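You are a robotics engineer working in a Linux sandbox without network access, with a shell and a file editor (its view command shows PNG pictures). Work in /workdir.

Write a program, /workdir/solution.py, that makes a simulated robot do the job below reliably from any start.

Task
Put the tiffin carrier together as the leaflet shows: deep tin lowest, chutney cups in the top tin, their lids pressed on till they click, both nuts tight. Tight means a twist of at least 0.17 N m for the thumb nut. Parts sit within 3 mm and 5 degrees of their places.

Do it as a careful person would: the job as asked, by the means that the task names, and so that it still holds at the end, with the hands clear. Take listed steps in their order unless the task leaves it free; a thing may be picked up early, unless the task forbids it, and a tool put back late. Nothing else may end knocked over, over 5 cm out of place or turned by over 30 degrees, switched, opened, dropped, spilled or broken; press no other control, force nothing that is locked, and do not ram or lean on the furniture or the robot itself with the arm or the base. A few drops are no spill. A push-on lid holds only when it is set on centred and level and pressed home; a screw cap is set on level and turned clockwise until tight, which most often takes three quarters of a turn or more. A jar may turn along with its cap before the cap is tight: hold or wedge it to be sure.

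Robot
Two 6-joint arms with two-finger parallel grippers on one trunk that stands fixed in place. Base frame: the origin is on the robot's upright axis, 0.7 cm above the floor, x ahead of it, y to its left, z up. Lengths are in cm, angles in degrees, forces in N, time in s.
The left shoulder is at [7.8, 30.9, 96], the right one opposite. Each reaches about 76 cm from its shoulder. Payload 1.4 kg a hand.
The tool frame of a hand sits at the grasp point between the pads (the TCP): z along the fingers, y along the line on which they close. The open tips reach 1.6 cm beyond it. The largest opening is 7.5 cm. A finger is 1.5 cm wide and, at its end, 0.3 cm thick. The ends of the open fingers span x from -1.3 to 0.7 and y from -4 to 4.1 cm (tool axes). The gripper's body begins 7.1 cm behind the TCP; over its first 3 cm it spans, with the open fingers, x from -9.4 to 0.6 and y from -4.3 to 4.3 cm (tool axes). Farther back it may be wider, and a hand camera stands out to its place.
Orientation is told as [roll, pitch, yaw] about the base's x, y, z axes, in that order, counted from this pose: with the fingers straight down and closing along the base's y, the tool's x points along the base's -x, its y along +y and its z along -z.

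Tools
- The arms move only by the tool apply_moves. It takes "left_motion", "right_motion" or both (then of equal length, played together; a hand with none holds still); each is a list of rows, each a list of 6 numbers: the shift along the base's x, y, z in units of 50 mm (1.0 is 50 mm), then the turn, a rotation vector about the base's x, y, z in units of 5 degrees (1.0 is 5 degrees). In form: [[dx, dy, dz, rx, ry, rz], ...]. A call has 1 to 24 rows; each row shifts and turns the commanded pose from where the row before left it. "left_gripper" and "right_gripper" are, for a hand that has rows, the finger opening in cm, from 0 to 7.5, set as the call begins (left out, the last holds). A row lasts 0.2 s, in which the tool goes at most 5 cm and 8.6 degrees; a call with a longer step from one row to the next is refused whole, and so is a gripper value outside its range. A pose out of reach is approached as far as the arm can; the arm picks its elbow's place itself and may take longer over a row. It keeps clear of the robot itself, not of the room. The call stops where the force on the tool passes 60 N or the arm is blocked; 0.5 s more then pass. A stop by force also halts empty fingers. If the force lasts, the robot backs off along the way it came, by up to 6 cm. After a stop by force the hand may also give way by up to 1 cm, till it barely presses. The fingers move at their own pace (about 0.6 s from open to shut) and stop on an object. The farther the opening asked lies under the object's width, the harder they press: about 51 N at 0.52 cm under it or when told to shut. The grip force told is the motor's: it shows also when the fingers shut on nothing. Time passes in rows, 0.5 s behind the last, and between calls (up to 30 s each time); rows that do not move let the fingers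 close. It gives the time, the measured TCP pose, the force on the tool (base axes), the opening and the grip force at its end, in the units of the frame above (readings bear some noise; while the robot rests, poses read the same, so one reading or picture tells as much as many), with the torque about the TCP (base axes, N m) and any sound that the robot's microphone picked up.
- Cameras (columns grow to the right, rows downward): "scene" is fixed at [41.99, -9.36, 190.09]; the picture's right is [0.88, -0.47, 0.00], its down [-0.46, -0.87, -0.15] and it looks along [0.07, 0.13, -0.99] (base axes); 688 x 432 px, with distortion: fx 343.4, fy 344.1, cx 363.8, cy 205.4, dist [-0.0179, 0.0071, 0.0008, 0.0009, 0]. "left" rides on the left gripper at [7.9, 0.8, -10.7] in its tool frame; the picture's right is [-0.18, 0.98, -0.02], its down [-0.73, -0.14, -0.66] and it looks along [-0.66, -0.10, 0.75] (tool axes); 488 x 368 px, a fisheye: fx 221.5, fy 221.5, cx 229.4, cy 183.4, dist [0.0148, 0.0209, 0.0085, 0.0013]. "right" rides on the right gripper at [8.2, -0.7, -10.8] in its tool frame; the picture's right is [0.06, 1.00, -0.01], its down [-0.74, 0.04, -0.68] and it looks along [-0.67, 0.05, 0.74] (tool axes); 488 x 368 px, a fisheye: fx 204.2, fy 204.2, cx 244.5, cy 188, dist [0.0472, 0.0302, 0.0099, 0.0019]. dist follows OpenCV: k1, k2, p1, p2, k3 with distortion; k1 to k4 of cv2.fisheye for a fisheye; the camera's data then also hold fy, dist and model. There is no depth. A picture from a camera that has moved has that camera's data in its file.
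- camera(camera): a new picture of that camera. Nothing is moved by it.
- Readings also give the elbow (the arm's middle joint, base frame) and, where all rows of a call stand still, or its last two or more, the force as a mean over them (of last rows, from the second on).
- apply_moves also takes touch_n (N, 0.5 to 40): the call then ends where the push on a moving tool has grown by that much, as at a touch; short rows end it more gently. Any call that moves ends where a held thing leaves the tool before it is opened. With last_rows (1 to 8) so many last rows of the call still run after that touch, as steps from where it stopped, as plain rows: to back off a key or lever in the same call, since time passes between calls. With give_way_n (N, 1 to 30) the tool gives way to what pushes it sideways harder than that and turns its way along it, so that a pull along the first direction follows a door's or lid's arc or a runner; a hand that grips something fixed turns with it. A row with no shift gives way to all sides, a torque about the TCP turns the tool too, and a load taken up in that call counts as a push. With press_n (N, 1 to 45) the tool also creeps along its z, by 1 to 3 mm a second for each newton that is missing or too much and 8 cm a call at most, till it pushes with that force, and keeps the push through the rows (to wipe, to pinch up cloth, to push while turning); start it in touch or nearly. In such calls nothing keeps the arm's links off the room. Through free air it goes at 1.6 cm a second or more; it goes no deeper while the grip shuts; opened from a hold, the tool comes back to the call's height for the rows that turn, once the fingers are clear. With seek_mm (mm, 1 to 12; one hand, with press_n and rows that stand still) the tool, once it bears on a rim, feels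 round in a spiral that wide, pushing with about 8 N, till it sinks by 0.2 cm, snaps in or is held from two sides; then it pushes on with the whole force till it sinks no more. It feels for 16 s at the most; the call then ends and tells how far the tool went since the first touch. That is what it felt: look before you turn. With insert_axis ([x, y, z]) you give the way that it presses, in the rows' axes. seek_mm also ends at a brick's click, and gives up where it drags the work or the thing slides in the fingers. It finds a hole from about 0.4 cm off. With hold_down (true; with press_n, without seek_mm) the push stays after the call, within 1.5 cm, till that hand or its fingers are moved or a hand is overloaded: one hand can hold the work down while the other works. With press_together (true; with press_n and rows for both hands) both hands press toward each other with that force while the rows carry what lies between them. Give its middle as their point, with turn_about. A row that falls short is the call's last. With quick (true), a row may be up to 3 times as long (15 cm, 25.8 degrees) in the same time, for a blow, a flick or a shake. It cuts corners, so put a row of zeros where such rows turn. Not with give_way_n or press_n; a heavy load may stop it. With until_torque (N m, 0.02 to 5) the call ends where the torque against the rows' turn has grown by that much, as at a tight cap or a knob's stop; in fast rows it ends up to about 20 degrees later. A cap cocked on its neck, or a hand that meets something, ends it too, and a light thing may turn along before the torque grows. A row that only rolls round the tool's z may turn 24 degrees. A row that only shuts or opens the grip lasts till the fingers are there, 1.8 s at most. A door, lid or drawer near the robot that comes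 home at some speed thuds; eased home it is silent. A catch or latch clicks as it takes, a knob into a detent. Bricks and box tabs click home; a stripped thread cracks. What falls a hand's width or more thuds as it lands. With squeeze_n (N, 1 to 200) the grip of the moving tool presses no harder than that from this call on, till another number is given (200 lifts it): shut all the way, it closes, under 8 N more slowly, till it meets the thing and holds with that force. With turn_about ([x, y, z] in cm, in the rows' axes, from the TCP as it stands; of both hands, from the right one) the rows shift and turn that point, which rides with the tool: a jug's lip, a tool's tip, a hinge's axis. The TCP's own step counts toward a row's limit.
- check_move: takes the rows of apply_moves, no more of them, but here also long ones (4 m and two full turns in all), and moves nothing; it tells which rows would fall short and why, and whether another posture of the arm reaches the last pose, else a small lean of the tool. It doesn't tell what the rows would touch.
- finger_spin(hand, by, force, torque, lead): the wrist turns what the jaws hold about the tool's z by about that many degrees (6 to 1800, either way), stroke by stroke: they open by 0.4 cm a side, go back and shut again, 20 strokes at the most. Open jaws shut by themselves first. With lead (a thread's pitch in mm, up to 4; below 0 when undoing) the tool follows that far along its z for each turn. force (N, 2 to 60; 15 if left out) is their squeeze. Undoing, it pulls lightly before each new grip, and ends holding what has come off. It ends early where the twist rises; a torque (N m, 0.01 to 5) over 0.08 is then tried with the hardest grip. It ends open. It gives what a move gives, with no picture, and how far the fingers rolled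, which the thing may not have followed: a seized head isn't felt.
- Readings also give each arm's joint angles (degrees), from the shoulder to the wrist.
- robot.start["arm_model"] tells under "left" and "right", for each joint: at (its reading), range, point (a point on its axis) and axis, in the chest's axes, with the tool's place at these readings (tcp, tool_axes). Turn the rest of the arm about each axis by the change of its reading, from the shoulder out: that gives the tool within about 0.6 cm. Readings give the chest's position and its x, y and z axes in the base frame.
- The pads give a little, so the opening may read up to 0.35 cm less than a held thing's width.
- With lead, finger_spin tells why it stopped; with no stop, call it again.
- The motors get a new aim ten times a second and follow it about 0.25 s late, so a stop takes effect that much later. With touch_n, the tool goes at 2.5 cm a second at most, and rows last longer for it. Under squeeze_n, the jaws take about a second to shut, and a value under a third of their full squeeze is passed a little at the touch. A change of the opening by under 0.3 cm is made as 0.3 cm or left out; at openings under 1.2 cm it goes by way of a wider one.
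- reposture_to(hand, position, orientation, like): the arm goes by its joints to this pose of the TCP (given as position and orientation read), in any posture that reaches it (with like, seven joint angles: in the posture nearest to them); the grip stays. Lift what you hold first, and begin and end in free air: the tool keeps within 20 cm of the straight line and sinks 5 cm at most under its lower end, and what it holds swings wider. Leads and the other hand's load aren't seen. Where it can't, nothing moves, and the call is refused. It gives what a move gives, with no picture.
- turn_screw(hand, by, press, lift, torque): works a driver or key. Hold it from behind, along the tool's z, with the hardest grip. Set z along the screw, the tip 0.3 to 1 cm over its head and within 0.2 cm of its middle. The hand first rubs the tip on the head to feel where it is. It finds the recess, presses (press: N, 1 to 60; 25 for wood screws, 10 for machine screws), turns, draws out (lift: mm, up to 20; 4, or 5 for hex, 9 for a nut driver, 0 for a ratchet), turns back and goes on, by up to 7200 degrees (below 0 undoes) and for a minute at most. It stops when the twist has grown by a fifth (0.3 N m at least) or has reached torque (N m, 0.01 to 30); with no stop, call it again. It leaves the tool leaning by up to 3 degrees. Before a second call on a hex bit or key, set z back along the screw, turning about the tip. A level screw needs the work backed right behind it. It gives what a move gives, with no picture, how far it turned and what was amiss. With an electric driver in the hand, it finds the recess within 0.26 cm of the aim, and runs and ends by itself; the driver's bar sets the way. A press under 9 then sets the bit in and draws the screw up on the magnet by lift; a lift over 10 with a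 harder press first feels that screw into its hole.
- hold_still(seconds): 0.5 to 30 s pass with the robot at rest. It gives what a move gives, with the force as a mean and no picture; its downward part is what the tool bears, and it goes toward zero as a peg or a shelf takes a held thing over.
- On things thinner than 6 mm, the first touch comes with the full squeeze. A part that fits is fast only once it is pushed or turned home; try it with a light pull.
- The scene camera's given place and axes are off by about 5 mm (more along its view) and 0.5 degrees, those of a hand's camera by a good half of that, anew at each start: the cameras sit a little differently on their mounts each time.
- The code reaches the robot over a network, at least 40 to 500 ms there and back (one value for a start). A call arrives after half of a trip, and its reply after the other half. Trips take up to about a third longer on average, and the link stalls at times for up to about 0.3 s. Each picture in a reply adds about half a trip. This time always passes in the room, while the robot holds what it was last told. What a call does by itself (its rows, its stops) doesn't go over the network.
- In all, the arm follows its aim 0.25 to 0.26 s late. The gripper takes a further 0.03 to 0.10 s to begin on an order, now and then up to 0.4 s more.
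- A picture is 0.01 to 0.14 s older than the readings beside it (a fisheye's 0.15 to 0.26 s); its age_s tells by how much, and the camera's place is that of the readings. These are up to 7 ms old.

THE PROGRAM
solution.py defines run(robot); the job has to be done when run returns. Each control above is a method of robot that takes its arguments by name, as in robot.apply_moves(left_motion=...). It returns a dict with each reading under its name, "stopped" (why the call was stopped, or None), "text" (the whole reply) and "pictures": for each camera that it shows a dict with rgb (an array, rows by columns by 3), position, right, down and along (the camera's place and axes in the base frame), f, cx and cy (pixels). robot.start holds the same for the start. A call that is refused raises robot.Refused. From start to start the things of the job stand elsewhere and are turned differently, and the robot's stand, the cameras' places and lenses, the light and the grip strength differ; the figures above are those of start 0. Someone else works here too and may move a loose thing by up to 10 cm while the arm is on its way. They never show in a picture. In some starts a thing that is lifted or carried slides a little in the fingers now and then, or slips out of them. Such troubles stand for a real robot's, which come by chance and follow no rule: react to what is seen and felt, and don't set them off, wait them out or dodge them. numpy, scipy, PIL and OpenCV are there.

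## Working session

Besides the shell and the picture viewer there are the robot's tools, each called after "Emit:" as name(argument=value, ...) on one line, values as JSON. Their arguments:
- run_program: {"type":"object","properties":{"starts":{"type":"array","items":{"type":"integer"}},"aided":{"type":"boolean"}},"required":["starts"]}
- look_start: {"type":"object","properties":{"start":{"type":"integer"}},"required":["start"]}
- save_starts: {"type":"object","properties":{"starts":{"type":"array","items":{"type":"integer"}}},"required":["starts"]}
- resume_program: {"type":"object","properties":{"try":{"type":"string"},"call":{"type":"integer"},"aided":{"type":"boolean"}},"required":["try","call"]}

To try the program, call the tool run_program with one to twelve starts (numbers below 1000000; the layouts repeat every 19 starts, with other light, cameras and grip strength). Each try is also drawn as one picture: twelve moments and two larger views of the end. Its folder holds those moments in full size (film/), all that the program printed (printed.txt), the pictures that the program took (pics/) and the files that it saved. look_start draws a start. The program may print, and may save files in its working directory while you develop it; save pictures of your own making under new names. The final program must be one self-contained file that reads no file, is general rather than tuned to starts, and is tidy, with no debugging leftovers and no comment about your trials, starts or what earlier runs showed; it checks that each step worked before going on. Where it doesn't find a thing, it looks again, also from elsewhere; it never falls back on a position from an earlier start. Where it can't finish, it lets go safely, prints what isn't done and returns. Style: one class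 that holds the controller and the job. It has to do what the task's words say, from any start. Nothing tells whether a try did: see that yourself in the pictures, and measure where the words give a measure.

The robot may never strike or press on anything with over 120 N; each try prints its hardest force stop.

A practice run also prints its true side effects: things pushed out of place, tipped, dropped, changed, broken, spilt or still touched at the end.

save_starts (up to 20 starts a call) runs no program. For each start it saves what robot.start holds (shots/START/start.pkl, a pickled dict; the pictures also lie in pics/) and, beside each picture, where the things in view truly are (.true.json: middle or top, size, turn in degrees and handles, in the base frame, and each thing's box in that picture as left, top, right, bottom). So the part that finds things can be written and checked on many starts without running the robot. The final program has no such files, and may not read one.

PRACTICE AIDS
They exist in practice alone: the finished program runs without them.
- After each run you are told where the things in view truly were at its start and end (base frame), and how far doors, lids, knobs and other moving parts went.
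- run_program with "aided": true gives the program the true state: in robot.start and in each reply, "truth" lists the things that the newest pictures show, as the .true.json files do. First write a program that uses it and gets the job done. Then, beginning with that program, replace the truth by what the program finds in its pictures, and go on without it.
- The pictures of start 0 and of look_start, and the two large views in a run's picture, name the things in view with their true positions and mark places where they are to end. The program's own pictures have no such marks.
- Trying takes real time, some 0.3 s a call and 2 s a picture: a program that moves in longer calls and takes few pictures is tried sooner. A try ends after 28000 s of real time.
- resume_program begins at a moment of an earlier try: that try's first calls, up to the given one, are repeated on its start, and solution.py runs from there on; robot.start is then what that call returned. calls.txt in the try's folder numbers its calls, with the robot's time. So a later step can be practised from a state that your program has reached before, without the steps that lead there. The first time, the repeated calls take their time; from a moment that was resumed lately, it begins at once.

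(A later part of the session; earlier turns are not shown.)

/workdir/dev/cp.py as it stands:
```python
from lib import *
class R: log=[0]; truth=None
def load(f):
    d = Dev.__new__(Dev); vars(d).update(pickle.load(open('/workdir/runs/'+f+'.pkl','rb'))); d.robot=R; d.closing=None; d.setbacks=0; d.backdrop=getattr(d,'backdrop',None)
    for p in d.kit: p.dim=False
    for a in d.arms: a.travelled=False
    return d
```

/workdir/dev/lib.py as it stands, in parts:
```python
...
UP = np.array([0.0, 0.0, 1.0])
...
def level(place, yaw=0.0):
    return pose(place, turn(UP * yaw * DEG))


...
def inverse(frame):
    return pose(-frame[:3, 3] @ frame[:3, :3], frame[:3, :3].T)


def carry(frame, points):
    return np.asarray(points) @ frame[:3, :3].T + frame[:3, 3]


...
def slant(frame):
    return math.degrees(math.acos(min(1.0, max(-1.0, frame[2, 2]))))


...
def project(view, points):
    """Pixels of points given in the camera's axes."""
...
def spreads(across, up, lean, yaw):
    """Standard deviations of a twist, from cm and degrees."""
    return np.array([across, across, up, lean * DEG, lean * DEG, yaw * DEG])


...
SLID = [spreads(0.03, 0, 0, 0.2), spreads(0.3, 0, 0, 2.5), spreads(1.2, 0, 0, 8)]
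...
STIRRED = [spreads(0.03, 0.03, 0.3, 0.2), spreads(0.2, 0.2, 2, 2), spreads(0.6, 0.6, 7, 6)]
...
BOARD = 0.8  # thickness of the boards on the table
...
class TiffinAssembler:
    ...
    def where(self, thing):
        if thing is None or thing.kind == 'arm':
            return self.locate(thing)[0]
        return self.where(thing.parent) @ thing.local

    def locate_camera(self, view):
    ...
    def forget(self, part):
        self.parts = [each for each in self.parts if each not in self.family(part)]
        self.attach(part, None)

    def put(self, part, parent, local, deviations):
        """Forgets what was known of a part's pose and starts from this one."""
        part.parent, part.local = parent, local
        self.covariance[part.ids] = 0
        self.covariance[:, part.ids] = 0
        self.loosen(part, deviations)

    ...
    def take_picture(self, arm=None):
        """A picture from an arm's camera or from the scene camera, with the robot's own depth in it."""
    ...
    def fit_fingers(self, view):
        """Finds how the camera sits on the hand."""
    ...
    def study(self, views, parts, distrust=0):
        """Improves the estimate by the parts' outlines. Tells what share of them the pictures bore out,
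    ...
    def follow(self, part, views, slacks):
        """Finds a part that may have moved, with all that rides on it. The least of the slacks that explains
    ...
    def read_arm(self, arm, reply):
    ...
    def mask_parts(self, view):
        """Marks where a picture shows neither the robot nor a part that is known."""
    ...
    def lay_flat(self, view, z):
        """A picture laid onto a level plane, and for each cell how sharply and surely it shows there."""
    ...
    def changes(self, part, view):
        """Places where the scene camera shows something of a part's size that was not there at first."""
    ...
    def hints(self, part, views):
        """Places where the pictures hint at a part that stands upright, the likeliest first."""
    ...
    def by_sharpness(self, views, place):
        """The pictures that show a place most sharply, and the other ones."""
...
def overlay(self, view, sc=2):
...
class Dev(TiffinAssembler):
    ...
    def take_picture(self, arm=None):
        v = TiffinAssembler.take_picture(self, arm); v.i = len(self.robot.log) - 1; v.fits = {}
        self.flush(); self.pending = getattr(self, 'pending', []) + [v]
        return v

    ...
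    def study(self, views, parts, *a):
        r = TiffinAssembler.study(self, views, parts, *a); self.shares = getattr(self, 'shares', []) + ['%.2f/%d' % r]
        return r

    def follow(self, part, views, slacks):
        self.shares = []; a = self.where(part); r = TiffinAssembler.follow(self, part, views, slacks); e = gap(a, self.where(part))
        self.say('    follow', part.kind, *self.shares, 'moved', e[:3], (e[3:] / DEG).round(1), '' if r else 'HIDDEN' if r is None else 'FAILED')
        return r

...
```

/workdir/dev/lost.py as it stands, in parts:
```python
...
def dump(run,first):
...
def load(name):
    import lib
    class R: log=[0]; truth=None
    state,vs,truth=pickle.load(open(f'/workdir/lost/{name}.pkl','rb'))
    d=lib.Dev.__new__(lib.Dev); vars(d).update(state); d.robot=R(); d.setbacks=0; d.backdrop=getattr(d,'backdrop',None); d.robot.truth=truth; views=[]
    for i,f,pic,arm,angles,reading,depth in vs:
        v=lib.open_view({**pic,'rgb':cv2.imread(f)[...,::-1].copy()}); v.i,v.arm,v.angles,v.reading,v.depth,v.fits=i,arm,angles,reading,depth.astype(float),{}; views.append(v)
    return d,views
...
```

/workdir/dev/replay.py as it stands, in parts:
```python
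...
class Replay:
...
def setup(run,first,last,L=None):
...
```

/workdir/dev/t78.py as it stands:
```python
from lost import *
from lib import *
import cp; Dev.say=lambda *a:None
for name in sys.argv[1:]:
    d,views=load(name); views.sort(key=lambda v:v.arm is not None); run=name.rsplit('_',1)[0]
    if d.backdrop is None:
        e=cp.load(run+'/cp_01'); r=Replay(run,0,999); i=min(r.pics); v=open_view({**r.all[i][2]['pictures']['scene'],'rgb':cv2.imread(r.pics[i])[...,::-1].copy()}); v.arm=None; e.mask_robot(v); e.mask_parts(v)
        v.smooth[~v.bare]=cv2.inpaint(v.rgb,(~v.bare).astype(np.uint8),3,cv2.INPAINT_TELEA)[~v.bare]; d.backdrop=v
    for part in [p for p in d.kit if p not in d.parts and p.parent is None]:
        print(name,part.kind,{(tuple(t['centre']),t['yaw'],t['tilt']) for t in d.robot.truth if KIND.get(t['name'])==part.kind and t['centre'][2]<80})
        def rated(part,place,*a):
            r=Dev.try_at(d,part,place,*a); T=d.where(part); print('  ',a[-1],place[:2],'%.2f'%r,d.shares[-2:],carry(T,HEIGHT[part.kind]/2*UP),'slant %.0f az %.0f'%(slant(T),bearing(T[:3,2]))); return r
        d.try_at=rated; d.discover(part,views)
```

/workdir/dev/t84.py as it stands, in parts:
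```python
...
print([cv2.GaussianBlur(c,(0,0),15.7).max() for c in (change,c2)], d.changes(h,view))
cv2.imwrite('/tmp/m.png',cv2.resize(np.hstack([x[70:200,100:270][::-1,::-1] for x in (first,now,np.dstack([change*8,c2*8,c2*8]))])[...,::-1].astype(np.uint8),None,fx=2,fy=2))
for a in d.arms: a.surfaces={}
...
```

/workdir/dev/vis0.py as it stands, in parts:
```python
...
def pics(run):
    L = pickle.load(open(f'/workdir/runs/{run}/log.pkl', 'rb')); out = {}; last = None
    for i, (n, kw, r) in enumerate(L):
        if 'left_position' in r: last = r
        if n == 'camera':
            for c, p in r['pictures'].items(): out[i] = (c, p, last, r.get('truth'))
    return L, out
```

```bash
cd /workdir/dev; cat x18.py; cat replay.py; sed -n 425,505p ../runs/035_start105/out.txt | cut -c1-220
```

```text
def topple(d, part, rng):
    arm, _ = d.fetch([part], all_round(15 * UP), 3); place = d.free_places(part, [d.right.foot + [38, 5, 0]])[0]; tools = []
    for a, tilt, lean in itertools.product(range(-90, 91, 15), range(-20, 50, 10), range(-40, 41, 10)):
        R = hand_pose([0, 0, 0], bearing(place - arm.foot) + a, tilt, lean); P = R @ part.local
        if not 50 < slant(P) < 100 or abs(P[2, 0]) > .3: continue
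        tool = shifted(R, place - carry(P, 1.5 * UP) * [1, 1, 0] + (1.2 - carry(R, d.body(arm))[:, 2].min()) * UP)
        if d.ease(arm, tool, 6, d.obstacles([part]), 4) < 9: tools.append(tool)
    tool = tools[rng.integers(len(tools))]; d.travel(arm, tool); d.set_fingers(arm, 6); d.send(arm, [], rest=4)
    d.forget(part); arm.load = None; arm.way_back = 7 * UP; d.draw_back(arm)


def body(d):
    d.attempt(d.survey); rng = np.random.default_rng(int(d.left.reading[0, 3] * 100)); part = d.kit[5]
    for _ in range(2):
        d.say('TOPPLE')
        try: topple(d, part, rng)
        except Exception as t: d.say('topple failed', repr(t)); d.empty_hands()
        d.attempt(d.survey); d.report([part])
        d.attempt(partial(d.stand_up, part)); d.attempt(d.empty_hands); d.take_picture(); d.say('RESULT'); d.report([part])


def run(robot): main(robot, body)
"""replay.py RUN STAGE LASTCALL : replays with the run's own code and dumps every follow() as a case"""
import sys,re,glob,pickle,importlib,os,cv2,copy
sys.path.insert(0,'/workdir/dev/libs')
class Done(BaseException): pass
class Replay:
    Refused=ZeroDivisionError
    def __init__(s,run,at,last):
        s.all=pickle.load(open(f'/workdir/runs/{run}/log.pkl','rb')); s.log=s.all[:at+1]; s.last=min(last,len(s.all)-1)
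        pics=sorted([f for f in glob.glob(f'/workdir/runs/{run}/pics/*.png') if '/000_' not in f[-16:]],key=lambda f:int(os.path.basename(f).split('_')[0]))
        s.pics=dict(zip([i for i,e in enumerate(s.all) if e[0]=='camera'],pics)); s.start=s.all[0][2]
        s.truth=([e[2]['truth'] for e in s.log if 'truth' in e[2]] or [None])[-1]
    def __getattr__(s,name):
        def call(**kw):
            i=len(s.log)
            if i>s.last: raise Done
            e=s.all[i]; assert e[0]==name,(i,e[0],name); s.log.append(e); rep=copy.deepcopy(e[2])
            if name=='camera': rep['pictures'][kw['camera']]['rgb']=cv2.imread(s.pics[i])[...,::-1].copy()
            if 'truth' in rep: s.truth=rep['truth']
            return rep
        return call
def setup(run,first,last,L=None):
    L=L or importlib.import_module('lib'+run[:3])
    cps=[(int(a),b) for a,b in re.findall(r'\[(\d+)\] CHECKPOINT (\w+)',open(f'/workdir/runs/{run}/out.txt').read()) if int(a)<=first]
    if not cps: d=L.Dev(Replay(run,0,last))
    else:
        at,stage=cps[-1]
        d=L.Dev.__new__(L.Dev); vars(d).update(pickle.load(open(f'/workdir/runs/{run}/cp_{stage}.pkl','rb'))); d.robot=Replay(run,at,last); d.stage=stage
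    d.save_overlays=False
    return L,d
if __name__=='__main__':
    run,first,last=sys.argv[1],int(sys.argv[2]),int(sys.argv[3])
    L,d=setup(run,first,last); old=L.Dev.follow; L.Dev.say=lambda *a:None
    def follow(self,part,views,slacks,*a):
        i=len(self.robot.log)-1
        if i>=first and len(views)<4 and (len(sys.argv)<5 or re.search(sys.argv[4],part.kind)):
            state={k:v for k,v in vars(self).items() if k not in('robot','pending','wood','inland')}
            keep=[a.surfaces for a in self.arms]
            for a_ in self.arms: a_.surfaces={}
            vs=[(v.i,self.robot.pics[v.i],list(self.robot.log[v.i][2]['pictures'].values())[0],v.arm,getattr(v,'angles',0),getattr(v,'reading',0),v.depth.astype('float16')) for v in views]
            truth=[t for v in views for t in self.robot.log[v.i][2].get('truth',[])]
            pickle.dump((state,part,vs,slacks,truth),open(f'/workdir/cases/{run}_{i:04d}_{part.kind.replace(" ","")}.pkl','wb'))
            for a_,k in zip(self.arms,keep): a_.surfaces=k
        return old(self,part,views,slacks,*a)
    L.Dev.follow=follow
    try: d.assemble()
    except Done: pass
[714]   shut 0.15 53.9
[717]     follow handle 0.67/282 0.66/282 moved [ 0.  0. -0.] [0. 0. 0.] 
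[721]     follow handle 0.50/280 0.63/280 0.63/281 0.63/284 moved [ 0.  0. -0.] [-0. -0.  0.] 
[736]     lower 0.12 of 1.50 in 15 calls miss [0.17 0.08] lag [ 0.24 -0.11  1.23]
[741]     follow handle 0.49/254 0.61/254 0.71/254 moved [ 0.11 -0.13 -0.01] [ 6.5 -5.6 -2.6] 
[742] CHECKPOINT 03
[742] STEP 4 empty_hands [] t=1221
[745] CHECKPOINT 04
[746] RESULT
[746] handle      true [46.8, -44.4, 76.3] 147.0 0 err [-0.01  0.03 -0.09] yaw -0.2 tilt 0.8
[746] TOPPLE
[746] plan handle 5 right cost 2.5 tilt 43 0.0s
[750]     follow handle 0.50/200 0.54/198 0.47/200 moved [0. 0. 0.] [0. 0. 0.] 
[756]     lower -0.01 of 0.00 in 6 calls miss [-0.16  0.08] lag [-0.   -0.19  0.11]
[758]     follow handle 0.42/286 0.44/288 0.46/296 moved [ 0.23  0.18 -0.67] [4.  3.1 1.3] 
[766]     lower 0.06 of 0.00 in 8 calls miss [ 0.03 -0.05] lag [-0.08 -0.12  0.2 ]
[773]     lower 0.10 of 0.00 in 7 calls miss [-0.09 -0.02] lag [ 0.08 -0.2   0.22]
[774]   shut 1.25 54.5
[777]     follow handle 0.47/224 0.49/217 0.52/212 0.63/175 moved [ 0.33 -0.11  0.91] [-5.3 -9.9 -0.2] 
[780]     follow handle 0.59/176 0.60/172 moved [0. 0. 0.] [ 0.  0. -0.] 
[792]     lower -0.93 of 1.50 in 12 calls miss [ 0.4  -0.17] lag [ 1.33 -0.52  1.35]
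[797]     follow handle 0.50/296 0.54/292 moved [0. 0. 0.] [0. 0. 0.] 
[797] plan handle 5 right cost 2.4 tilt 43 0.0s
[801]     follow handle 0.33/206 0.39/206 0.50/198 moved [ 0.32  0.41 -0.13] [ 4.5 -7.8  2.8] 
[801] plan handle 5 right cost 2.5 tilt 43 0.0s
[804]     follow handle 0.28/202 0.39/203 0.38/205 moved [0. 0. 0.] [0. 0. 0.] 
[811]     lower -0.05 of 0.00 in 7 calls miss [ 0.03 -0.1 ] lag [ 0.23 -0.26  0.23]
[813]     follow handle 0.28/270 0.31/274 0.47/272 moved [-0.16  0.13 -0.46] [2.4 7.2 2.2] 
[820]     lower 0.03 of 0.00 in 7 calls miss [-0.05 -0.11] lag [-0.05 -0.31  0.14]
[826]     lower 0.04 of 0.00 in 6 calls miss [ 0.02 -0.09] lag [ 0.21 -0.34  0.24]
[827]   shut 1.25 54.0
[830]     follow handle 0.39/243 0.44/245 0.45/238 0.45/241 moved [-0. -0.  0.] [-0. -0. -0.] 
[830] topple failed ValueError('high <= 0')
[833]     follow handle 0.35/249 0.55/220 0.52/255 0.54/252 moved [ 0. -0.  0.] [-0. -0.  0.] 
[848]     lower -0.39 of 1.50 in 15 calls miss [ 0.57 -0.32] lag [ 1.19 -0.61  1.3 ]
[853]     follow handle 0.48/292 0.50/290 0.33/286 moved [0. 0. 0.] [0. 0. 0.] 
[855] STEP 5 survey [] t=1330
[889]     follow frame 0.74/2166 moved [ 0.01  0.04 -0.  ] [ 0. -0. -0.] 
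[889]     follow top tin 0.66/1873 0.66/1866 moved [-0.03 -0.01  0.01] [-0.4  0.   0.1] 
[889]     follow tiffin lid 0.71/1262 0.71/1262 moved [-0.02 -0.01  0.02] [-0.2  0.   0.1] 
[889]     follow deep tin 0.70/1235 0.69/1229 moved [ 0.02  0.04 -0.01] [0.1 0.4 0.1] 
[889]     follow shallow tin 0.67/1277 0.66/1278 moved [0.01 0.01 0.02] [-0.2  0.3  0. ] 
[889]     follow cup lid 0.89/261 moved [0.04 0.04 0.01] [-0.   0.1  0. ] 
[889]     follow cup lid 0.86/282 moved [0.02 0.1  0.01] [-0.1 -0.1 -0. ] 
[889]     follow cup lid 0.81/319 moved [0.01 0.07 0.01] [-0.1 -0.1  0. ] 
[889]     follow cup 0.77/296 moved [0.04 0.   0.01] [-0.1  0.2 -0. ] 
[889]     follow cup 0.67/271 0.67/269 moved [ 0.01  0.06 -0.02] [-0.2  0.  -0. ] 
[889]     follow cup 0.65/252 0.68/250 moved [ 0.05  0.04 -0.01] [-0.1  0.1 -0. ] 
[889]     follow nut 0.73/221 moved [ 0.02  0.07 -0.01] [-0.2 -0.1 -0. ] 
[889]     follow nut 0.72/278 0.72/276 moved [-0.02  0.03  0.03] [-0.  -0.1  0. ] 
[889]   discover handle False
[923]     follow frame 0.70/1893 0.71/1893 moved [ 0.01  0.03 -0.  ] [ 0.  -0.  -0.1] 
[923]     follow top tin 0.65/1954 0.66/1954 moved [-0.02  0.   -0.01] [-0.6  0.1  0.3] 
[923]     follow tiffin lid 0.73/1460 moved [-0.03 -0.01  0.02] [-0.2  0.1  0.1] 
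[923]     follow deep tin 0.71/1225 0.71/1209 moved [ 0.01 -0.01 -0.  ] [0.1 0.2 0.1] 
[923]     follow shallow tin 0.65/1254 0.66/1249 moved [ 0.02 -0.01  0.01] [-0.4  0.2  0. ] 
[923]     follow cup lid 0.89/205 moved [ 0.02  0.02 -0.01] [-0.1 -0.   0. ] 
[923]     follow cup lid 0.85/287 moved [-0.01  0.07 -0.01] [-0.  -0.1 -0. ] 
[923]     follow cup lid 0.79/291 moved [ 0.01  0.05 -0.01] [-0.2 -0.1  0. ] 
[923]     follow cup 0.75/269 moved [ 0.03  0.02 -0.03] [-0. -0. -0.] 
[923]     follow cup 0.72/257 moved [ 0.    0.01 -0.03] [ 0.  -0.1  0. ] 
[923]     follow cup 0.63/237 0.65/234 moved [ 0.03  0.04 -0.02] [-0. -0.  0.] 
[923]     follow nut 0.74/214 moved [ 0.01  0.05 -0.01] [-0.2 -0.  -0. ] 
[923]     follow nut 0.75/196 moved [-0.01  0.03  0.  ] [ 0.3 -0.1  0. ] 
[923]     try False [32.75 33.25] 0.26 ['0.26/205', '0.18/100'] slant 0 az 0
[923]   discover handle False
[957]     follow frame 0.81/2686 moved [-0.01  0.03  0.  ] [0. 0. 0.] 
[957]     follow top tin 0.66/1914 0.67/1914 moved [-0.01  0.01 -0.02] [-0.1  0.  -0. ] 
[957]     follow tiffin lid 0.70/1123 0.70/1125 moved [-0.02 -0.01  0.  ] [-0.1 -0.1 -0. ] 
[957]     follow deep tin 0.72/1329 0.72/1324 moved [-0.01  0.03 -0.02] [-0.1  0.1 -0.1] 
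[957]     follow shallow tin 0.70/1441 0.68/1442 moved [-0.01  0.01  0.01] [ 0.1 -0.2  0.1] 
[957]     follow cup lid 0.92/312 moved [ 0.01  0.01 -0.01] [ 0.   0.1 -0. ] 
[957]     follow cup lid 0.87/303 moved [ 0.01  0.04 -0.01] [-0.1 -0.2 -0. ] 
[957]     follow cup lid 0.83/304 moved [ 0.01  0.04 -0.01] [-0.2 -0.1  0. ] 
[957]     follow cup 0.80/354 moved [ 0.    0.   -0.01] [0. 0. 0.] 
[957]     follow cup 0.72/310 0.71/308 moved [-0.01  0.02 -0.03] [-0.2 -0.1 -0. ] 
[957]     follow cup 0.65/264 0.64/265 moved [ 0.   -0.   -0.02] [-0.  -0.1  0. ] 
[957]     follow nut 0.69/226 0.69/226 moved [-0.    0.01 -0.01] [-0.1 -0.  -0. ] 
[957]     follow nut 0.69/297 0.70/297 moved [-0.  0.  0.] [-0.1 -0.1 -0. ] 
[957]   discover handle False
Setback: not found: handle
```

```bash
cd /workdir/dev; cat > t85.py <<'E'
from lost import *
import lost, lib035, cp, lib
from lib import *
run='035_start105'; L,d=setup(run,745,1000,lib); d.robot=Replay(run,855,1000); L.Dev.say=lambda *a:None; h=d.kit[5]; d.forget(h)
r=d.robot; views=[]
while len(r.log)<=889:
    n,kw,rep=r.all[len(r.log)]
    if n!='camera':
        r.log.append(r.all[len(r.log)])
        for x in d.arms: d.read_arm(x,rep)
    else: d.rested=True; views.append(d.take_picture(getattr(d,kw['camera'],None)))
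for v in views[1:]: d.fit_fingers(v)
for p in d.parts:
    if p.parent is None: d.follow(p,views,SLID if p is d.frame else STIRRED[:2])
view=views[0]; d.mask_parts(view); print({(tuple(t['centre']),t['yaw'],t['tilt']) for t in r.all[view.i][2]['truth'] if 'handle' in t['name']})
(now, weight), (first, _) = (d.lay_flat(each, d.table + 2 * BOARD) for each in (view, d.backdrop))
print(d.changes(h,view), d.hints(h,views))
cv2.imwrite('/tmp/m.png',cv2.resize(np.hstack([x[::-1,::-1] for x in (first,now)])[...,::-1].astype(np.uint8),None,fx=1.2,fy=1.2))
for a in d.arms: a.surfaces={}
state={k:v for k,v in vars(d).items() if k not in('robot','pending')}
vs=[(v.i,r.pics[v.i],list(r.log[v.i][2]['pictures'].values())[0],v.arm,getattr(v,'angles',0),getattr(v,'reading',0),v.depth.astype('float16')) for v in views]
pickle.dump((state,vs,r.all[view.i][2]['truth']),open(f'/workdir/lost/{run}_889.pkl','wb'))
E
rm -f /tmp/m.png; OMP_NUM_THREADS=1 python t85.py 2>&1 | tail; OMP_NUM_THREADS=1 python t78.py 035_start105_889 2>&1 | tail -14
```

```text
{((47.5, -44.8, 76.3), 120.0, 0)}
[array([ 47.75, -45.25,  74.26])] [array([ 47.5 , -44.75,  74.26]), array([80.5 , 25.25, 74.26]), array([81.  , 42.  , 74.26]), array([36.75, 15.75, 74.26]), array([32.25, 46.25, 74.26]), array([34.  , -3.75, 74.26]), array([ 39.5 , -26.25,  74.26]), array([37.75, 30.75, 74.26])]
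035_start105_889 handle {((47.5, -44.8, 76.3), 120.0, 0)}
   True [ 47.75 -45.25] 0.43 ['0.49/442', '0.40/134'] [ 47.97 -44.59  76.14] slant 11 az 36
   False [ 47.5  -44.75] 0.45 ['0.48/441', '0.37/136'] [ 47.98 -44.55  76.19] slant 12 az 35
   False [80.5  25.25] 0.21 ['0.21/434', '0.23/369'] [81.08 24.99 76.42] slant 11 az -1
   False [81. 42.] 0.24 ['0.32/341', '0.40/187'] [80.31 41.34 76.04] slant 23 az -3
   False [36.75 15.75] -0.80 ['0.20/384', '0.05/206'] [36.75 15.75 76.72] slant 0 az 0
   False [32.25 46.25] 0.04 ['0.16/249', '0.23/208'] [32.71 45.24 75.84] slant 9 az 0
   False [34.   -3.75] 0.15 ['0.15/400', '0.11/243'] [34.   -3.75 76.72] slant 0 az 0
   False [ 39.5  -26.25] 0.01 ['0.20/416', '0.11/131'] [ 40.47 -26.17  76.72] slant 10 az 13
   False [37.75 30.75] 0.09 ['0.18/89', '0.24/237'] [36.65 31.88 77.82] slant 10 az -87
```

```bash
cd /workdir/dev; cat tail.py; cat ../src/b_shapes.py
```

```text
# ================================================================= development only
import pickle, time, os, traceback
np.set_printoptions(precision=2, suppress=True, linewidth=170)
KIND = {'tiffin frame': 'frame', 'deep tiffin tin': 'deep tin', 'shallow tiffin tin': 'shallow tin', 'top tiffin tin': 'top tin',
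        'tiffin lid': 'tiffin lid', 'tiffin handle': 'handle', 'chutney cup': 'cup', 'cup lid': 'cup lid', 'thumb nut': 'nut'}


class Proxy:
    def __init__(s, robot):
        s._r = robot; s.start = robot.start; s.Refused = getattr(robot, 'Refused', Exception); s.log = [('start', {}, robot.start)]; s.truth = robot.start.get('truth')

    def __getattr__(s, name):
        def call(**kw):
            rep = getattr(s._r, name)(**kw)
            s.log.append((name, kw, {**rep, 'pictures': {c: {**p, 'rgb': None} for c, p in rep.get('pictures', {}).items()}}))
            odd = [l for l in rep['text'].split('\n') if not l.startswith(('left', 'right', 'chest', 'time_s', 'truth', 'stops so far'))] if name != 'camera' else []
            if odd or rep.get('stopped'): print('[%d]  !!' % (len(s.log) - 1), rep.get('stopped'), ' | '.join(odd)[:400])
            if 'truth' in rep: s.truth = rep['truth']
            return rep
        return call


def overlay(self, view, sc=2):
    im = cv2.resize(view.rgb, None, fx=sc, fy=sc, interpolation=cv2.INTER_CUBIC)
    for k, f in getattr(view, 'fits', {}).items():
        if not f: continue
        for p, a in zip(f.pixels, f.agreement):
            c = tuple(np.round((p + .5) * sc - .5).astype(int).tolist())
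            cv2.circle(im, c, 1, (0, 0, 255) if a > .4 else (255, 0, 0), -1)
        c = np.round(f.pixels.mean(0) * sc).astype(int).tolist()
        cv2.putText(im, '%.2f/%d' % (f.share, f.surprise), tuple(c), 0, .45, (255, 0, 255), 1)
    e = cv2.morphologyEx(np.isfinite(view.depth).astype(np.uint8), cv2.MORPH_GRADIENT, np.ones((2, 2)))
    im[cv2.resize(e, None, fx=sc, fy=sc, interpolation=cv2.INTER_NEAREST) > 0] = (255, 255, 0)
    return im


class Dev(TiffinAssembler):
    save_overlays = True; stage = None

    def say(self, *a):
        print('[%d]' % (len(self.robot.log) - 1), *a)

    def take_picture(self, arm=None):
        v = TiffinAssembler.take_picture(self, arm); v.i = len(self.robot.log) - 1; v.fits = {}
        self.flush(); self.pending = getattr(self, 'pending', []) + [v]
        return v

    def flush(self, keep=3):
        p = getattr(self, 'pending', [])
        while len(p) > keep:
            v = p.pop(0)
            if self.save_overlays: cv2.imwrite('ov_%04d.jpg' % v.i, overlay(self, v)[..., ::-1], [1, 85])

    def match(self, view, part):
        f = TiffinAssembler.match(self, view, part)
        if hasattr(view, 'fits'):
            o = view.fits.get(part.key)
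            if not o or (f and f.share > o.share): view.fits[part.key] = f
        return f

    def study(self, views, parts, *a):
        r = TiffinAssembler.study(self, views, parts, *a); self.shares = getattr(self, 'shares', []) + ['%.2f/%d' % r]
        return r

    def follow(self, part, views, slacks):
        self.shares = []; a = self.where(part); r = TiffinAssembler.follow(self, part, views, slacks); e = gap(a, self.where(part))
        self.say('    follow', part.kind, *self.shares, 'moved', e[:3], (e[3:] / DEG).round(1), '' if r else 'HIDDEN' if r is None else 'FAILED')
        return r

    def checkpoint(self, name):
        self.send(self.left, [], rest=1)
        for a in self.arms: a.surfaces = {}
        if self.backdrop: self.backdrop.slopes = None
        state = {k: v for k, v in vars(self).items() if k not in ('robot', 'pending', 'count', 'last')}
        pickle.dump(state, open('cp_%s.pkl' % name, 'wb')); self.say('CHECKPOINT', name)

    def lower(self, arm, touch, depth, spots, within, **k):
        n = len(self.robot.log); r = TiffinAssembler.lower(self, arm, touch, depth, spots, within, **k)
        self.say('    lower %.2f of %.2f in %d calls' % (r, depth, len(self.robot.log) - n), 'miss', (carry(self.where(arm), spots) - carry(touch, spots))[:, :2].ravel(), 'lag', gap(arm.aim, arm.reading)[:3])
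        return r

    def seat_error(self, part):
        r = TiffinAssembler.seat_error(self, part); self.say('  seat error', part.kind, np.array(r), 'z/s %.2f' % ((inverse(self.where(self.frame)) @ self.where(part))[2, 3] / self.scale)); self.report([part, self.frame]); return r

    def feel_rod(self, *a):
        r = TiffinAssembler.feel_rod(self, *a); self.say('  TIP %.2f' % r); return r

    def shake(self, arm, strokes):
        a = self.where(arm.load); TiffinAssembler.shake(self, arm, strokes); self.say('    shake', gap(a, self.where(arm.load))[:3])

    def find_lugs(self, part, views):
        a = part.local; TiffinAssembler.find_lugs(self, part, views)
        if a is not part.local: self.say('LUGS', part.kind, gap(a, part.local)[5] / DEG)

    def find_detour(self, arm, start, target, margin):
        t = time.time(); r = TiffinAssembler.find_detour(self, arm, start, target, margin); self.say('DETOUR', margin, bool(r), '%.0fs' % (time.time() - t)); return r

    def hold_carrier(self, arm, screens):
        TiffinAssembler.hold_carrier(self, arm, screens); self.say('  held', arm.name, 'tilt %.0f z %.1f' % (180 - slant(self.where(arm)), self.where(arm)[2, 3] - self.table)); self.report([self.frame])

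    def plan_stroke(self, arm, nut, screens):
        r = TiffinAssembler.plan_stroke(self, arm, nut, screens); self.say('  plan stroke', 3 * len(r) - 3, 'tilt %.0f' % (180 - slant(r[0]))); return r

    def set_fingers(self, arm, opening, *a, **k):
        TiffinAssembler.set_fingers(self, arm, opening, *a, **k)
        if opening == 0: self.say('  shut', arm.width, arm.grip)

    def choose_grasp(self, part, *a, **k):
        t = time.time(); p = TiffinAssembler.choose_grasp(self, part, *a, **k)
        self.say('plan', part.kind, part.key, p and '%s cost %.1f tilt %d' % (p.arm.name, p.cost, 180 - slant(p.grasp.tool)), '%.1fs' % (time.time() - t)); return p

    def from_truth(self):
        for t in self.robot.truth:
            if t['name'] not in KIND: continue
            k = KIND[t['name']]
            z = t['centre'][2] - HEIGHT[k] / 2
            small = k in ('cup', 'cup lid', 'nut')
            p = [p for p in self.kit if p.kind == k and p not in self.parts][0]; self.parts.append(p); self.put(p, None, level([*t['centre'][:2], z], t['yaw']), spreads(.3, .3, 5 if small or t['tilt'] else .15 if k == 'frame' else 1, 0 if small else 2))

    def find_again(self, part, arm):
        self.say('FIND AGAIN', part.kind); TiffinAssembler.find_again(self, part, arm); self.report([part])

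    def discover(self, part, views):
        TiffinAssembler.discover(self, part, views); self.say('  discover', part.kind, part in self.parts and self.where(part)[:3, 3])

    def try_at(self, part, place, views, fallen):
        r = TiffinAssembler.try_at(self, part, place, views, fallen); T = self.where(part)
        if self.backdrop and r > .25: self.say('    try', fallen, place[:2], '%.2f' % r, self.shares[-2:], 'slant %.0f az %.0f' % (slant(T), bearing(T[:3, 2])))
        return r

    def twist(self, arm, centre):
        t = TiffinAssembler.twist(self, arm, centre); self.tw = getattr(self, 'tw', []) + [t]; return t

    def feel_stroke(self, arm, nut, *a):
        self.tw = []; r = TiffinAssembler.feel_stroke(self, arm, nut, *a); self.say('  stroke %.2f' % nut.turned, r, np.array(self.tw), 'w', arm.width); return r

    def attempt(self, step):
        self.count = getattr(self, 'count', 0) + 1
        if self.stage is not None and self.count <= int(self.stage): return True
        if self.count > getattr(self, 'last', 99): return True
        self.say('STEP', self.count, getattr(step, 'func', step).__name__, [getattr(a, 'name', getattr(a, 'kind', a)) for a in getattr(step, 'args', ())], 't=%.0f' % [e[2]['time_s'] for e in self.robot.log if 'time_s' in e[2]][-1])
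        r = TiffinAssembler.attempt(self, step)
        if r: self.checkpoint('%02d' % self.count)
        return r

    def find(self, kind):
        return [p for p in self.parts if p.kind == kind]

    def report(self, parts=None):
        for p in (parts or self.parts) if self.robot.truth else ():
            T = self.where(p); c = carry(T, [0, 0, HEIGHT[p.kind] * self.scale / 2])
            ts = [t for t in self.robot.truth if KIND.get(t['name']) == p.kind]
            if not ts: continue
            t = min(ts, key=lambda t: norm(c - t['centre']))
            self.say('%-11s' % p.kind, 'true', t['centre'], t['yaw'], t['tilt'], 'err', c - t['centre'], 'yaw %.1f tilt %.1f' % (wrapped(bearing(T[:3, 0]) - t['yaw'], 180), slant(T)))


def main(robot, body):
    """prints go to out.txt, only a short tail is shown"""
    import io, contextlib
    r = Proxy(robot); buf = io.StringIO(); t = time.time()
    with contextlib.redirect_stdout(buf):
        if robot.start['time_s'] > 1:
            import glob
            def off(f): return sum(norm(a.reading[:3, 3] - r.start[a.name + '_position']) for a in pickle.load(open(f, 'rb'))['arms'])
            f = min(sorted(glob.glob('/workdir/runs/*/cp_*.pkl'))[-400:], key=off)
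            d = Dev.__new__(Dev); vars(d).update(pickle.load(open(f, 'rb'))); d.robot = r; d.stage = f.split('cp_')[1][:-4]; d.say('resumed', f, off(f))
            for a in d.arms: d.read_arm(a, r.start); a.travelled = False
            d.closing = None; d.setbacks = 0; d.backdrop = getattr(d, 'backdrop', None)
            for p in d.kit: p.dim = False
        else: d = Dev(r)
        try: body(d)
        except Exception: traceback.print_exc(file=buf)
        d.flush(0); d.say('real %.0f s, cpu %.0f s' % (time.time() - t, time.process_time()))
    open('out.txt', 'w').write(buf.getvalue()); print(buf.getvalue()[-150:])
    pickle.dump(r.log, open('log.pkl', 'wb'))
# ---------------------------------------------------------------- shapes of the parts and of the hand

SPAN = 6.95  # from the carrier's axis to a rod
TINS = ('deep tin', 'shallow tin', 'top tin')
LUGGED = TINS + ('tiffin lid',)
KIT = ('frame', 'top tin', 'tiffin lid', 'deep tin', 'shallow tin', 'handle') + 3 * ('cup lid',) + 3 * ('cup',) + 2 * ('nut',)
HEIGHT = {'frame': 16.0, 'deep tin': 5.6, 'shallow tin': 3.85, 'top tin': 5.0, 'tiffin lid': 2.48,
          'handle': 4.93, 'cup': 3.1, 'cup lid': 0.87, 'nut': 1.35}
# How high each part sits on the finished carrier.
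STACK = {'deep tin': 0.95, 'shallow tin': 6.17, 'top tin': 9.67, 'tiffin lid': 14.1, 'handle': 14.87, 'nut': 15.2}
FRAME = Record(disc=5.8, top=1.27, rod=0.275, tab=1.14, tab_end=8.0, tab_top=0.3)
TIN = Record(rim=5.86, mouth=5.64, wall=5.76, foot=0.5, band=1.57, floor=0.7, lug_drop=0.78, lug=0.81, hole=0.37)
SEAT = Record(out=3.17, inner=2.03, outer=2.25, top=1.12)
LID = Record(rim=5.84, top=0.78, dish=4.33, dish_top=0.72, lug=0.85, lug_top=0.77, knob=0.9, plug=5.55)
HANDLE = Record(tab_top=0.32, half=1.01, hole=0.35, post=3.45, post_half=0.72, bar=0.68, bar_level=4.22)
CUP = Record(rim=1.95, mouth=1.78, wall=1.9)
CAP = Record(rim=2.13, foot=2.13, rest=2.58)
NUT = Record(head=1.2, neck=0.5, boss=0.68, hole=0.37, rest=15.7, drop=0.3)
# The points by which a part is lined up: the holes for the rods, or else its middle.
MARKS = {kind: np.array([[SPAN, 0, z], [-SPAN, 0, z]]) for kind, z in (
    *((tin, HEIGHT[tin] - TIN.lug_drop) for tin in TINS), ('tiffin lid', LID.lug_top), ('handle', HANDLE.tab_top))}
MARKS.update({kind: np.zeros((1, 3)) for kind in ('cup', 'cup lid', 'nut')})
# How wide a part is where it is held, and how hard it is squeezed.
GRIPS = {**dict.fromkeys(TINS, (0.27, 200)), 'frame': (0.5, 200), 'tiffin lid': (1.9, 200), 'handle': (1.5, 200),
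         'cup': (3.8, 28), 'cup lid': (4.1, 14), 'nut': (2.4, 25)}
# Parts that can be stood up when they lie on their side: how wide they are where they are held for that,
# how high their axis then lies, and at what lean they may be let go.
FALLEN = {'handle': Record(width=0.3, height=0.9, lean=10), 'cup': Record(width=3.8, height=1.9, lean=22)}
TOPPLED = 65  # the lean from which on a part counts as lying on its side
# How far from its seat a small part may seem once it has gone in: sideways and upward.
ENTERED = {'cup': (0.75, 0.25), 'cup lid': (0.7, 0.25), 'nut': (0.55, 0.7)}
# The same once it is let go: sideways, downward, upward, and by its lean. A lid may yet lean on its cup.
SEATED = {'cup lid': (0.4, -0.8, 0.56, 13), 'nut': (0.75, -1.1, 0.7, 15)}
TILTS = (0, 10, 18, 25, 31, 37, 43, 49, 54)  # by which the fingers may point forward
BACK_TILT = 45  # by which they may point backward
NUT_OPENING, LUG_OPENING = 3.7, 2.6
PITCH = 0.1
FREE_TURNS = 4.0  # that a nut makes before it can meet the handle
STROKE_STEP = 3
# Twists as the arm feels them, in N m. They include its friction, and leave a margin over the 0.17 asked for.
SNUG, SLIPPING, TIGHT = 0.18, 0.27, 0.37
HAND_GAP, HANDLE_GAP = 4.0, 0.9  # that the hand at a nut keeps from the other hand and from the handle
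# Pairs of to-and-fro strokes that free a part which has caught: x, y and yaw in its own axes.
SHAKES = (((0, 0.3, 2.5), (0, -0.3, 2.5)), ((0.5, 0, 0), (0, 0.5, 0)), ((0.35, 0.35, 1.5), (0.35, -0.35, 1.5)))
RELEASE = 0.7  # by how much the fingers open to let go
# Cross-sections of a finger, as its z, its thickness and the x of its far edge.
FINGER = np.array([(1.55, 0.2, -0.55), (-1.4, 0.66, -2.9), (-5.13, 2.22, -5.9), (-6.4, 2.38, -7.0)])
FINGER_BACK = 0.74
FINGERTIP = np.array([0.3, 0, 1.55])


def arc(centre, radius, step, sign=0, middle=0.0, half=180.0):
    """Points and tangents of a level arc. Sign 1 tells that its inside is brighter, -1 its outside."""
    count = max(4, round(2 * half * DEG * round(radius, 1) / step))
    out = heading(middle + half * ((2 * np.arange(count) + 1) / count - 1))
    return np.asarray(centre) + radius * out, np.cross(UP, out), sign, 1.0


def line(start, end, step):
    start, run = np.array(start, float), np.subtract(end, start)
    count = max(2, round(round(float(norm(run)), 1) / step))
    return start + np.outer((np.arange(count) + 0.5) / count, run), np.tile(unit(run), (count, 1)), 0, 1.0


def flanks(start, end, radius, eye, step):
    """The two lines that bound a cylinder, seen from the eye."""
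    start, end = np.array(start, float), np.array(end, float)
    axis = unit(end - start)
    sight = eye - start - axis * ((eye - start) @ axis)
    near = min(0.9, radius / norm(sight))
    offsets = [radius * unit(near * unit(sight) + side * math.sqrt(1 - near ** 2) * np.cross(axis, unit(sight)))
               for side in (1, -1)]
    return [line(start + offset, end + offset, step) for offset in offsets]


def faint(edges, trust=0.35):
    """Marks edges that often fail to show, as where steel mirrors what lies around it."""
    return [(*edge[:3], trust) for edge in edges]


def seat_places():
    return SEAT.out * heading([30, 150, 270])


def outline(kind, eye, step):
    """The edges that a part may show to an eye, in the part's own axes."""
    facing, top = bearing(eye), HEIGHT[kind]
    sidelong = eye[2] - top < 0.22 * norm(eye)

    def rim(radius, z, sign=0):
        return arc([0, 0, z], radius, step, sign)

    def brim(outer, inner):
        """A bright ring, which from afar or from the side shows as a single edge."""
        if step > 0.42 or sidelong:
            return [arc([0, 0, top], (3 * outer + inner) / 4, step if sidelong else step / 2)]
        return [rim(outer, top, 1), rim(inner, top, -1)]

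    def foot(radius, z, half=60):
        return arc([0, 0, z], radius, step, 0, facing, half)

    def wall(radius, low, high):
        return flanks([0, 0, low], [0, 0, high], radius, eye, step)

    def lugs(z, radius, hole, half=115):
        return [edge for side in (1, -1) for edge in (
            arc([side * SPAN, 0, z], radius, 0.6 * step, 0, 90 - 90 * side, half),
            arc([side * SPAN, 0, z], hole, 0.6 * step))]

    if kind == 'frame':
        edges = [rim(FRAME.disc, FRAME.top)] + faint([foot(FRAME.disc, 0, 50)])
        for side in (1, -1):
            x, z = side * SPAN, FRAME.tab_top
            edges += flanks([x, 0, 1.2], [x, 0, 12], FRAME.rod, eye, 1.5 * step)
            edges += flanks([x, 0, 12], [x, 0, top - 0.1], FRAME.rod, eye, 0.7 * step)
            edges += [arc([x, 0, top], 0.8 * FRAME.rod, step, 0, bearing([x, 0, 0] - eye), 40),
                      line([side * FRAME.tab_end, -0.6, z], [side * FRAME.tab_end, 0.6, z], step)]
            edges += [line([side * 6, y, z], [side * 7.5, y, z], step) for y in (FRAME.tab, -FRAME.tab)]
        return edges
    if kind in TINS:
        edges = brim(TIN.rim, TIN.mouth) + lugs(top - TIN.lug_drop, TIN.lug, TIN.hole)
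        edges += faint([foot(TIN.rim, top - TIN.band), arc([0, 0, 0.85], TIN.mouth, 2 * step, 0, facing + 180, 100)])
        edges += faint([foot(TIN.wall, TIN.foot)], 0.5) + wall(TIN.wall, 0.7, top - TIN.band) + wall(TIN.rim, top - 1.4, top - 0.2)
        if kind == 'top tin':
            edges += faint([arc(seat + z * UP, radius, step, sign, bearing(eye - seat) + side, 85)
                            for seat in seat_places() for radius, z, sign, side in (
                                (SEAT.inner, SEAT.top, 1, 0), (SEAT.outer, TIN.floor, -1, 0),
                                (SEAT.inner, TIN.floor, 1, 180), (SEAT.outer, SEAT.top, -1, 180))])
        return edges
    if kind == 'tiffin lid':
        edges = [rim(LID.knob, top)] + wall(LID.knob, 1.5, top - 0.15) + lugs(LID.lug_top, LID.lug, TIN.hole)
        if eye[2] - LID.top < 0.1 * norm(eye):
            return edges + [arc(LID.top * UP, LID.rim, 2 * step), foot(LID.plug, 0)] + wall(LID.plug, 0, 0.5)
        return edges + [rim(LID.rim, LID.top), rim(LID.dish, LID.dish_top)]
    if kind == 'handle':
        z = HANDLE.tab_top
        edges = lugs(z, HANDLE.half, HANDLE.hole, 90)
        edges += flanks([-3.2, 0, HANDLE.bar_level], [3.2, 0, HANDLE.bar_level], HANDLE.bar, eye, step)
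        for side, flank in itertools.product((1, -1), repeat=2):
            x, y = side * HANDLE.post, flank * HANDLE.post_half
            edges += [line([side * 3.7, flank * HANDLE.half, z], [side * 6.3, flank * HANDLE.half, z], step),
                      line([x, y, 0.5], [x, y, top - 0.2], step), line([x, 0, top], [x, y, top], step)]
        return edges
    if kind == 'cup':
        return brim(CUP.rim, CUP.mouth) + faint([foot(CUP.wall, 0)] + wall(CUP.wall, 0.2, top - 0.3), 0.6)
    if kind == 'cup lid':
        return [rim(CAP.rim, top), foot(CAP.foot, 0, 70)] + wall(CAP.foot, 0.1, top - 0.1)
    return ([rim(NUT.head - 0.04, top), foot(NUT.head, NUT.neck, 70), rim(NUT.hole, top), foot(NUT.boss, 0)]
            + wall(NUT.head, NUT.neck, top))


def hallmark(kind):
    """The level edges by which a part is first noticed from above: its rim, or the handle's bar."""
    edges = outline(kind, 1000 * UP, 0.1)
    return edges[4:6] if kind == 'handle' else edges[:1]


def solids(kind):
    """A part as upright tubes: x, y, inner radius, outer radius, lowest z and highest z."""
    top = HEIGHT[kind]

    def pair(x, *tube):
        return [(x, 0, *tube), (-x, 0, *tube)]

    if kind == 'frame':
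        tubes = [(0, 0, 0, 5.7, 0, 1.0)] + pair(SPAN, 0, FRAME.rod, 0, top) + pair(SPAN, 0, 1.05, 0, 0.25)
    elif kind in TINS:
        tubes = [(0, 0, TIN.mouth, 5.74, TIN.foot, top - 0.03), (0, 0, 0, 5.4, 0, 0.55)]
        tubes += pair(SPAN, 0.4, 0.75, top - 1, top - 0.85)
    elif kind == 'tiffin lid':
        tubes = [(0, 0, 0, 5.7, 0, 0.65), (0, 0, 0, 0.8, 0.65, top - 0.05)] + pair(SPAN, 0.4, 0.75, 0.6, 0.72)
    elif kind == 'handle':
        tubes = [(x, 0, 0, 0.55, 3.7, 4.75) for x in np.linspace(-3, 3, 9)]
        tubes += [(x, y, 0, 0.15, 0, 4.8) for x in (3.45, -3.45) for y in (-0.5, -0.25, 0, 0.25, 0.5)]
        tubes += pair(4.5, 0, 0.9, 0, 0.25) + pair(5.7, 0, 0.9, 0, 0.25) + pair(SPAN, 0.4, 0.9, 0, 0.25)
    elif kind == 'cup':
        tubes = [(0, 0, 1.8, 1.87, 0, top - 0.03), (0, 0, 0, 1.8, 0, 0.1)]
    elif kind == 'cup lid':
        tubes = [(0, 0, 0, 2.08, 0, top - 0.05)]
    else:
        tubes = [(0, 0, 0, 1.17, NUT.neck, top - 0.03), (0, 0, 0, NUT.boss, 0, NUT.neck)]
    return np.array(tubes, float)


def skin(x, y, _, outer, low, high):
    """Points all over the outside of a tube."""
    return np.vstack([arc([x, y, z], outer, 0.6)[0] for z in np.linspace(low, high, 1 + round(high - low))])


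SOLIDS = {kind: solids(kind) for kind in HEIGHT}
SKINS = {kind: [skin(*tube) for tube in tubes] for kind, tubes in SOLIDS.items()}
RADIUS = {kind: np.max(norm(tubes[:, :2]) + tubes[:, 3]) for kind, tubes in SOLIDS.items()}


def hidden(points, eye, tubes):
    """Which points lie behind the tubes, seen from the eye."""
    sight = (eye - points)[:, None]
    start = points[:, None, :2] - tubes[:, :2]
    skip = 0.2 / norm(sight)
    inner, outer, low, high = tubes[:, 2:].T
    square, along = np.sum(sight[..., :2] ** 2, -1) + 1e-9, np.sum(start * sight[..., :2], -1)
    root = along ** 2 - square * (np.sum(start ** 2, -1) - outer ** 2)
    result = False
    for side in (1, -1):
        reach = (side * np.sqrt(root.clip(0)) - along) / square
        z = points[:, 2:] + reach * sight[..., 2]
        result = result | (root > 0) & (reach > skip) & (reach < 1) & (z > low) & (z < high)
    reach = (high - points[:, 2:]) / (sight[..., 2] + 1e-9)
    radius = norm(start + reach[..., None] * sight[..., :2])
    return np.any(result | (reach > skip) & (reach < 1) & (radius >= inner) & (radius < outer), 1)


def distance_to(points, tubes):
    """How far each point is from the nearest tube."""
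    inner, outer, low, high = tubes[:, 2:].T
    radius = np.hypot(points[:, :1] - tubes[:, 0], points[:, 1:2] - tubes[:, 1])
    sideways = np.maximum(radius - outer, inner - radius).clip(0)
    upright = np.maximum(points[:, 2:] - high, low - points[:, 2:]).clip(0)
    return np.hypot(sideways, upright).min(1)


def obstacle(frame, tubes):
    """Tubes at a pose, with a ball around them."""
    low, high = tubes[:, 4].min(), tubes[:, 5].max()
    radius = math.hypot((high - low) / 2, np.max(norm(tubes[:, :2]) + tubes[:, 3]))
    return inverse(frame), tubes, carry(frame, (low + high) / 2 * UP), radius


def finger_outline(width, eye):
    """The fingers' edges as their own camera sees them, in the tool's axes."""
    edges = []
    for side in (1, -1):
        back = [[FINGER_BACK, side * (width / 2 + y), z] for y, z in ((0.22, 1.05), (0.66, -1.4), (2.22, -5.13))]
        edges += [line(start, end, 0.25) for start, end in zip(back, back[1:])]
        edges.append(line([FINGER_BACK, side * width / 2, 1.3], [FINGER_BACK, side * (width / 2 + 0.15), 1.3], 1))
        if width > 3.5 and width / 2 - side * eye[1] > 1:
            edges.append(line([-1.2, side * (width / 2 - 0.05), 0.43], [-4.9, side * (width / 2 + 0.17), -3.63], 0.3))
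    return edges


def hand_blocks(width, mount):
    """The hand as blocks in the tool's axes, each given by its corners, indexed along its three sides."""
    def box(xs, ys, zs):
        return np.array(list(itertools.product(xs, ys, zs)), float).reshape(2, 2, 2, 3)

    blocks = [np.array([[[[x, side * (width / 2 + y), z] for y in (0, thick)] for x in (FINGER_BACK, far)]
                        for z, thick, far in sections])
              for side in (1, -1) for sections in zip(FINGER, FINGER[1:])]
    blocks += [box((-9.4, 0.7), (-4.4, 4.4), (-6.6, -10)), box((-7.6, -1.2), (-3.2, 3.2), (-10, -20)),
               box((-9.5, 0.7), (-5.2, 5.2), (-18, -30))]
    camera = carry(mount, box((-1.3, 1.3), (-1.3, 1.3), (-2.4, 0.2)))
    stalk = box((0, 1), (-0.5, 0.5), (-0.5, 0.5))
    stalk[0] += [-1.5, 0, -12.2]
    stalk[1] += camera.mean((0, 1, 2)) - [1, 0, 0]
    return blocks + [camera, stalk]


def hand_tubes(width, mount):
    """The hand and its wrist, more roughly, as tubes along the tool's z."""
    tubes = [(x, side * (width / 2 + y), 0, radius, low, high) for side in (1, -1) for x, y, radius, low, high in (
        (-0.3, 0.1, 0.9, -1, 1.6), (-1.2, 0.3, 1.7, -3.5, -1), (-2.5, 0.6, 3.0, -6.6, -3.5))]
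    x, y, z = mount[:3, 3]
    return np.array(tubes + [(-4.4, 0, 0, 6.0, -10, -6.6), (-4.4, 0, 0, 4.0, -14, -10), (-4.4, 0, 0, 6.5, -28, -14),
                             (x + 0.7, y, 0, 1.8, z - 2.5, z + 1), (x / 2, y, 0, x / 2, z - 2, z - 0.5)])


def block_surface(corners, spacing):
    """Points on the faces of a block."""
    counts = [2 + int(norm(np.diff(corners, axis=axis)).max() / spacing) for axis in range(3)]
    weights = [np.linspace([1, 0], [0, 1], count) for count in counts]
    outside = np.ones(counts, bool)
    outside[1:-1, 1:-1, 1:-1] = False
    return np.einsum('ai,bj,ck,ijkd->abcd', *weights, corners)[outside]
```

```bash
cd /workdir/dev; cat > t86.py <<'E'
from lost import *
from lib import *
Dev.say=lambda *a:None
d,views=load('035_start105_889'); h=d.kit[5]; d.parts.append(h)
for v in views: d.mask_parts(v) if False else None
d.forget(h)
for v in views: d.mask_parts(v)
d.parts.append(h)
place=np.array([47.5,-44.8,d.table]); sharp,bl=d.by_sharpness(views,place); print(d.table,[v.i for v in sharp])
d.put(h,None,level(place,120),spreads(.3,.3,1,2)); print(d.study(sharp,[h]),carry(d.where(h),2.46*UP),slant(d.where(h)))
ims=[]
for v in sharp:
    im=overlay(d,v,3); c=(project(v,carry(inverse(d.locate_camera(v)[0]),place[None]+2*UP))[0]*3).astype(int)
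    im=cv2.copyMakeBorder(im,200,200,200,200,0); raw=cv2.copyMakeBorder(cv2.resize(v.rgb,None,fx=3,fy=3,interpolation=2),200,200,200,200,0)
    ims.append(np.vstack([x[c[1]+50:c[1]+350,c[0]+30:c[0]+370] for x in (im,raw)]))
cv2.imwrite('/tmp/m.png',np.hstack(ims)[...,::-1])
E
rm -f /tmp/m.png; OMP_NUM_THREADS=1 python t86.py 2>&1 | tail
```

```text
73.8595577871313 [879, 876, 888, 857]
(np.float64(0.37905150614732164), np.float64(441.0)) [ 48.06 -44.68  76.29] 10.783791641797768
```

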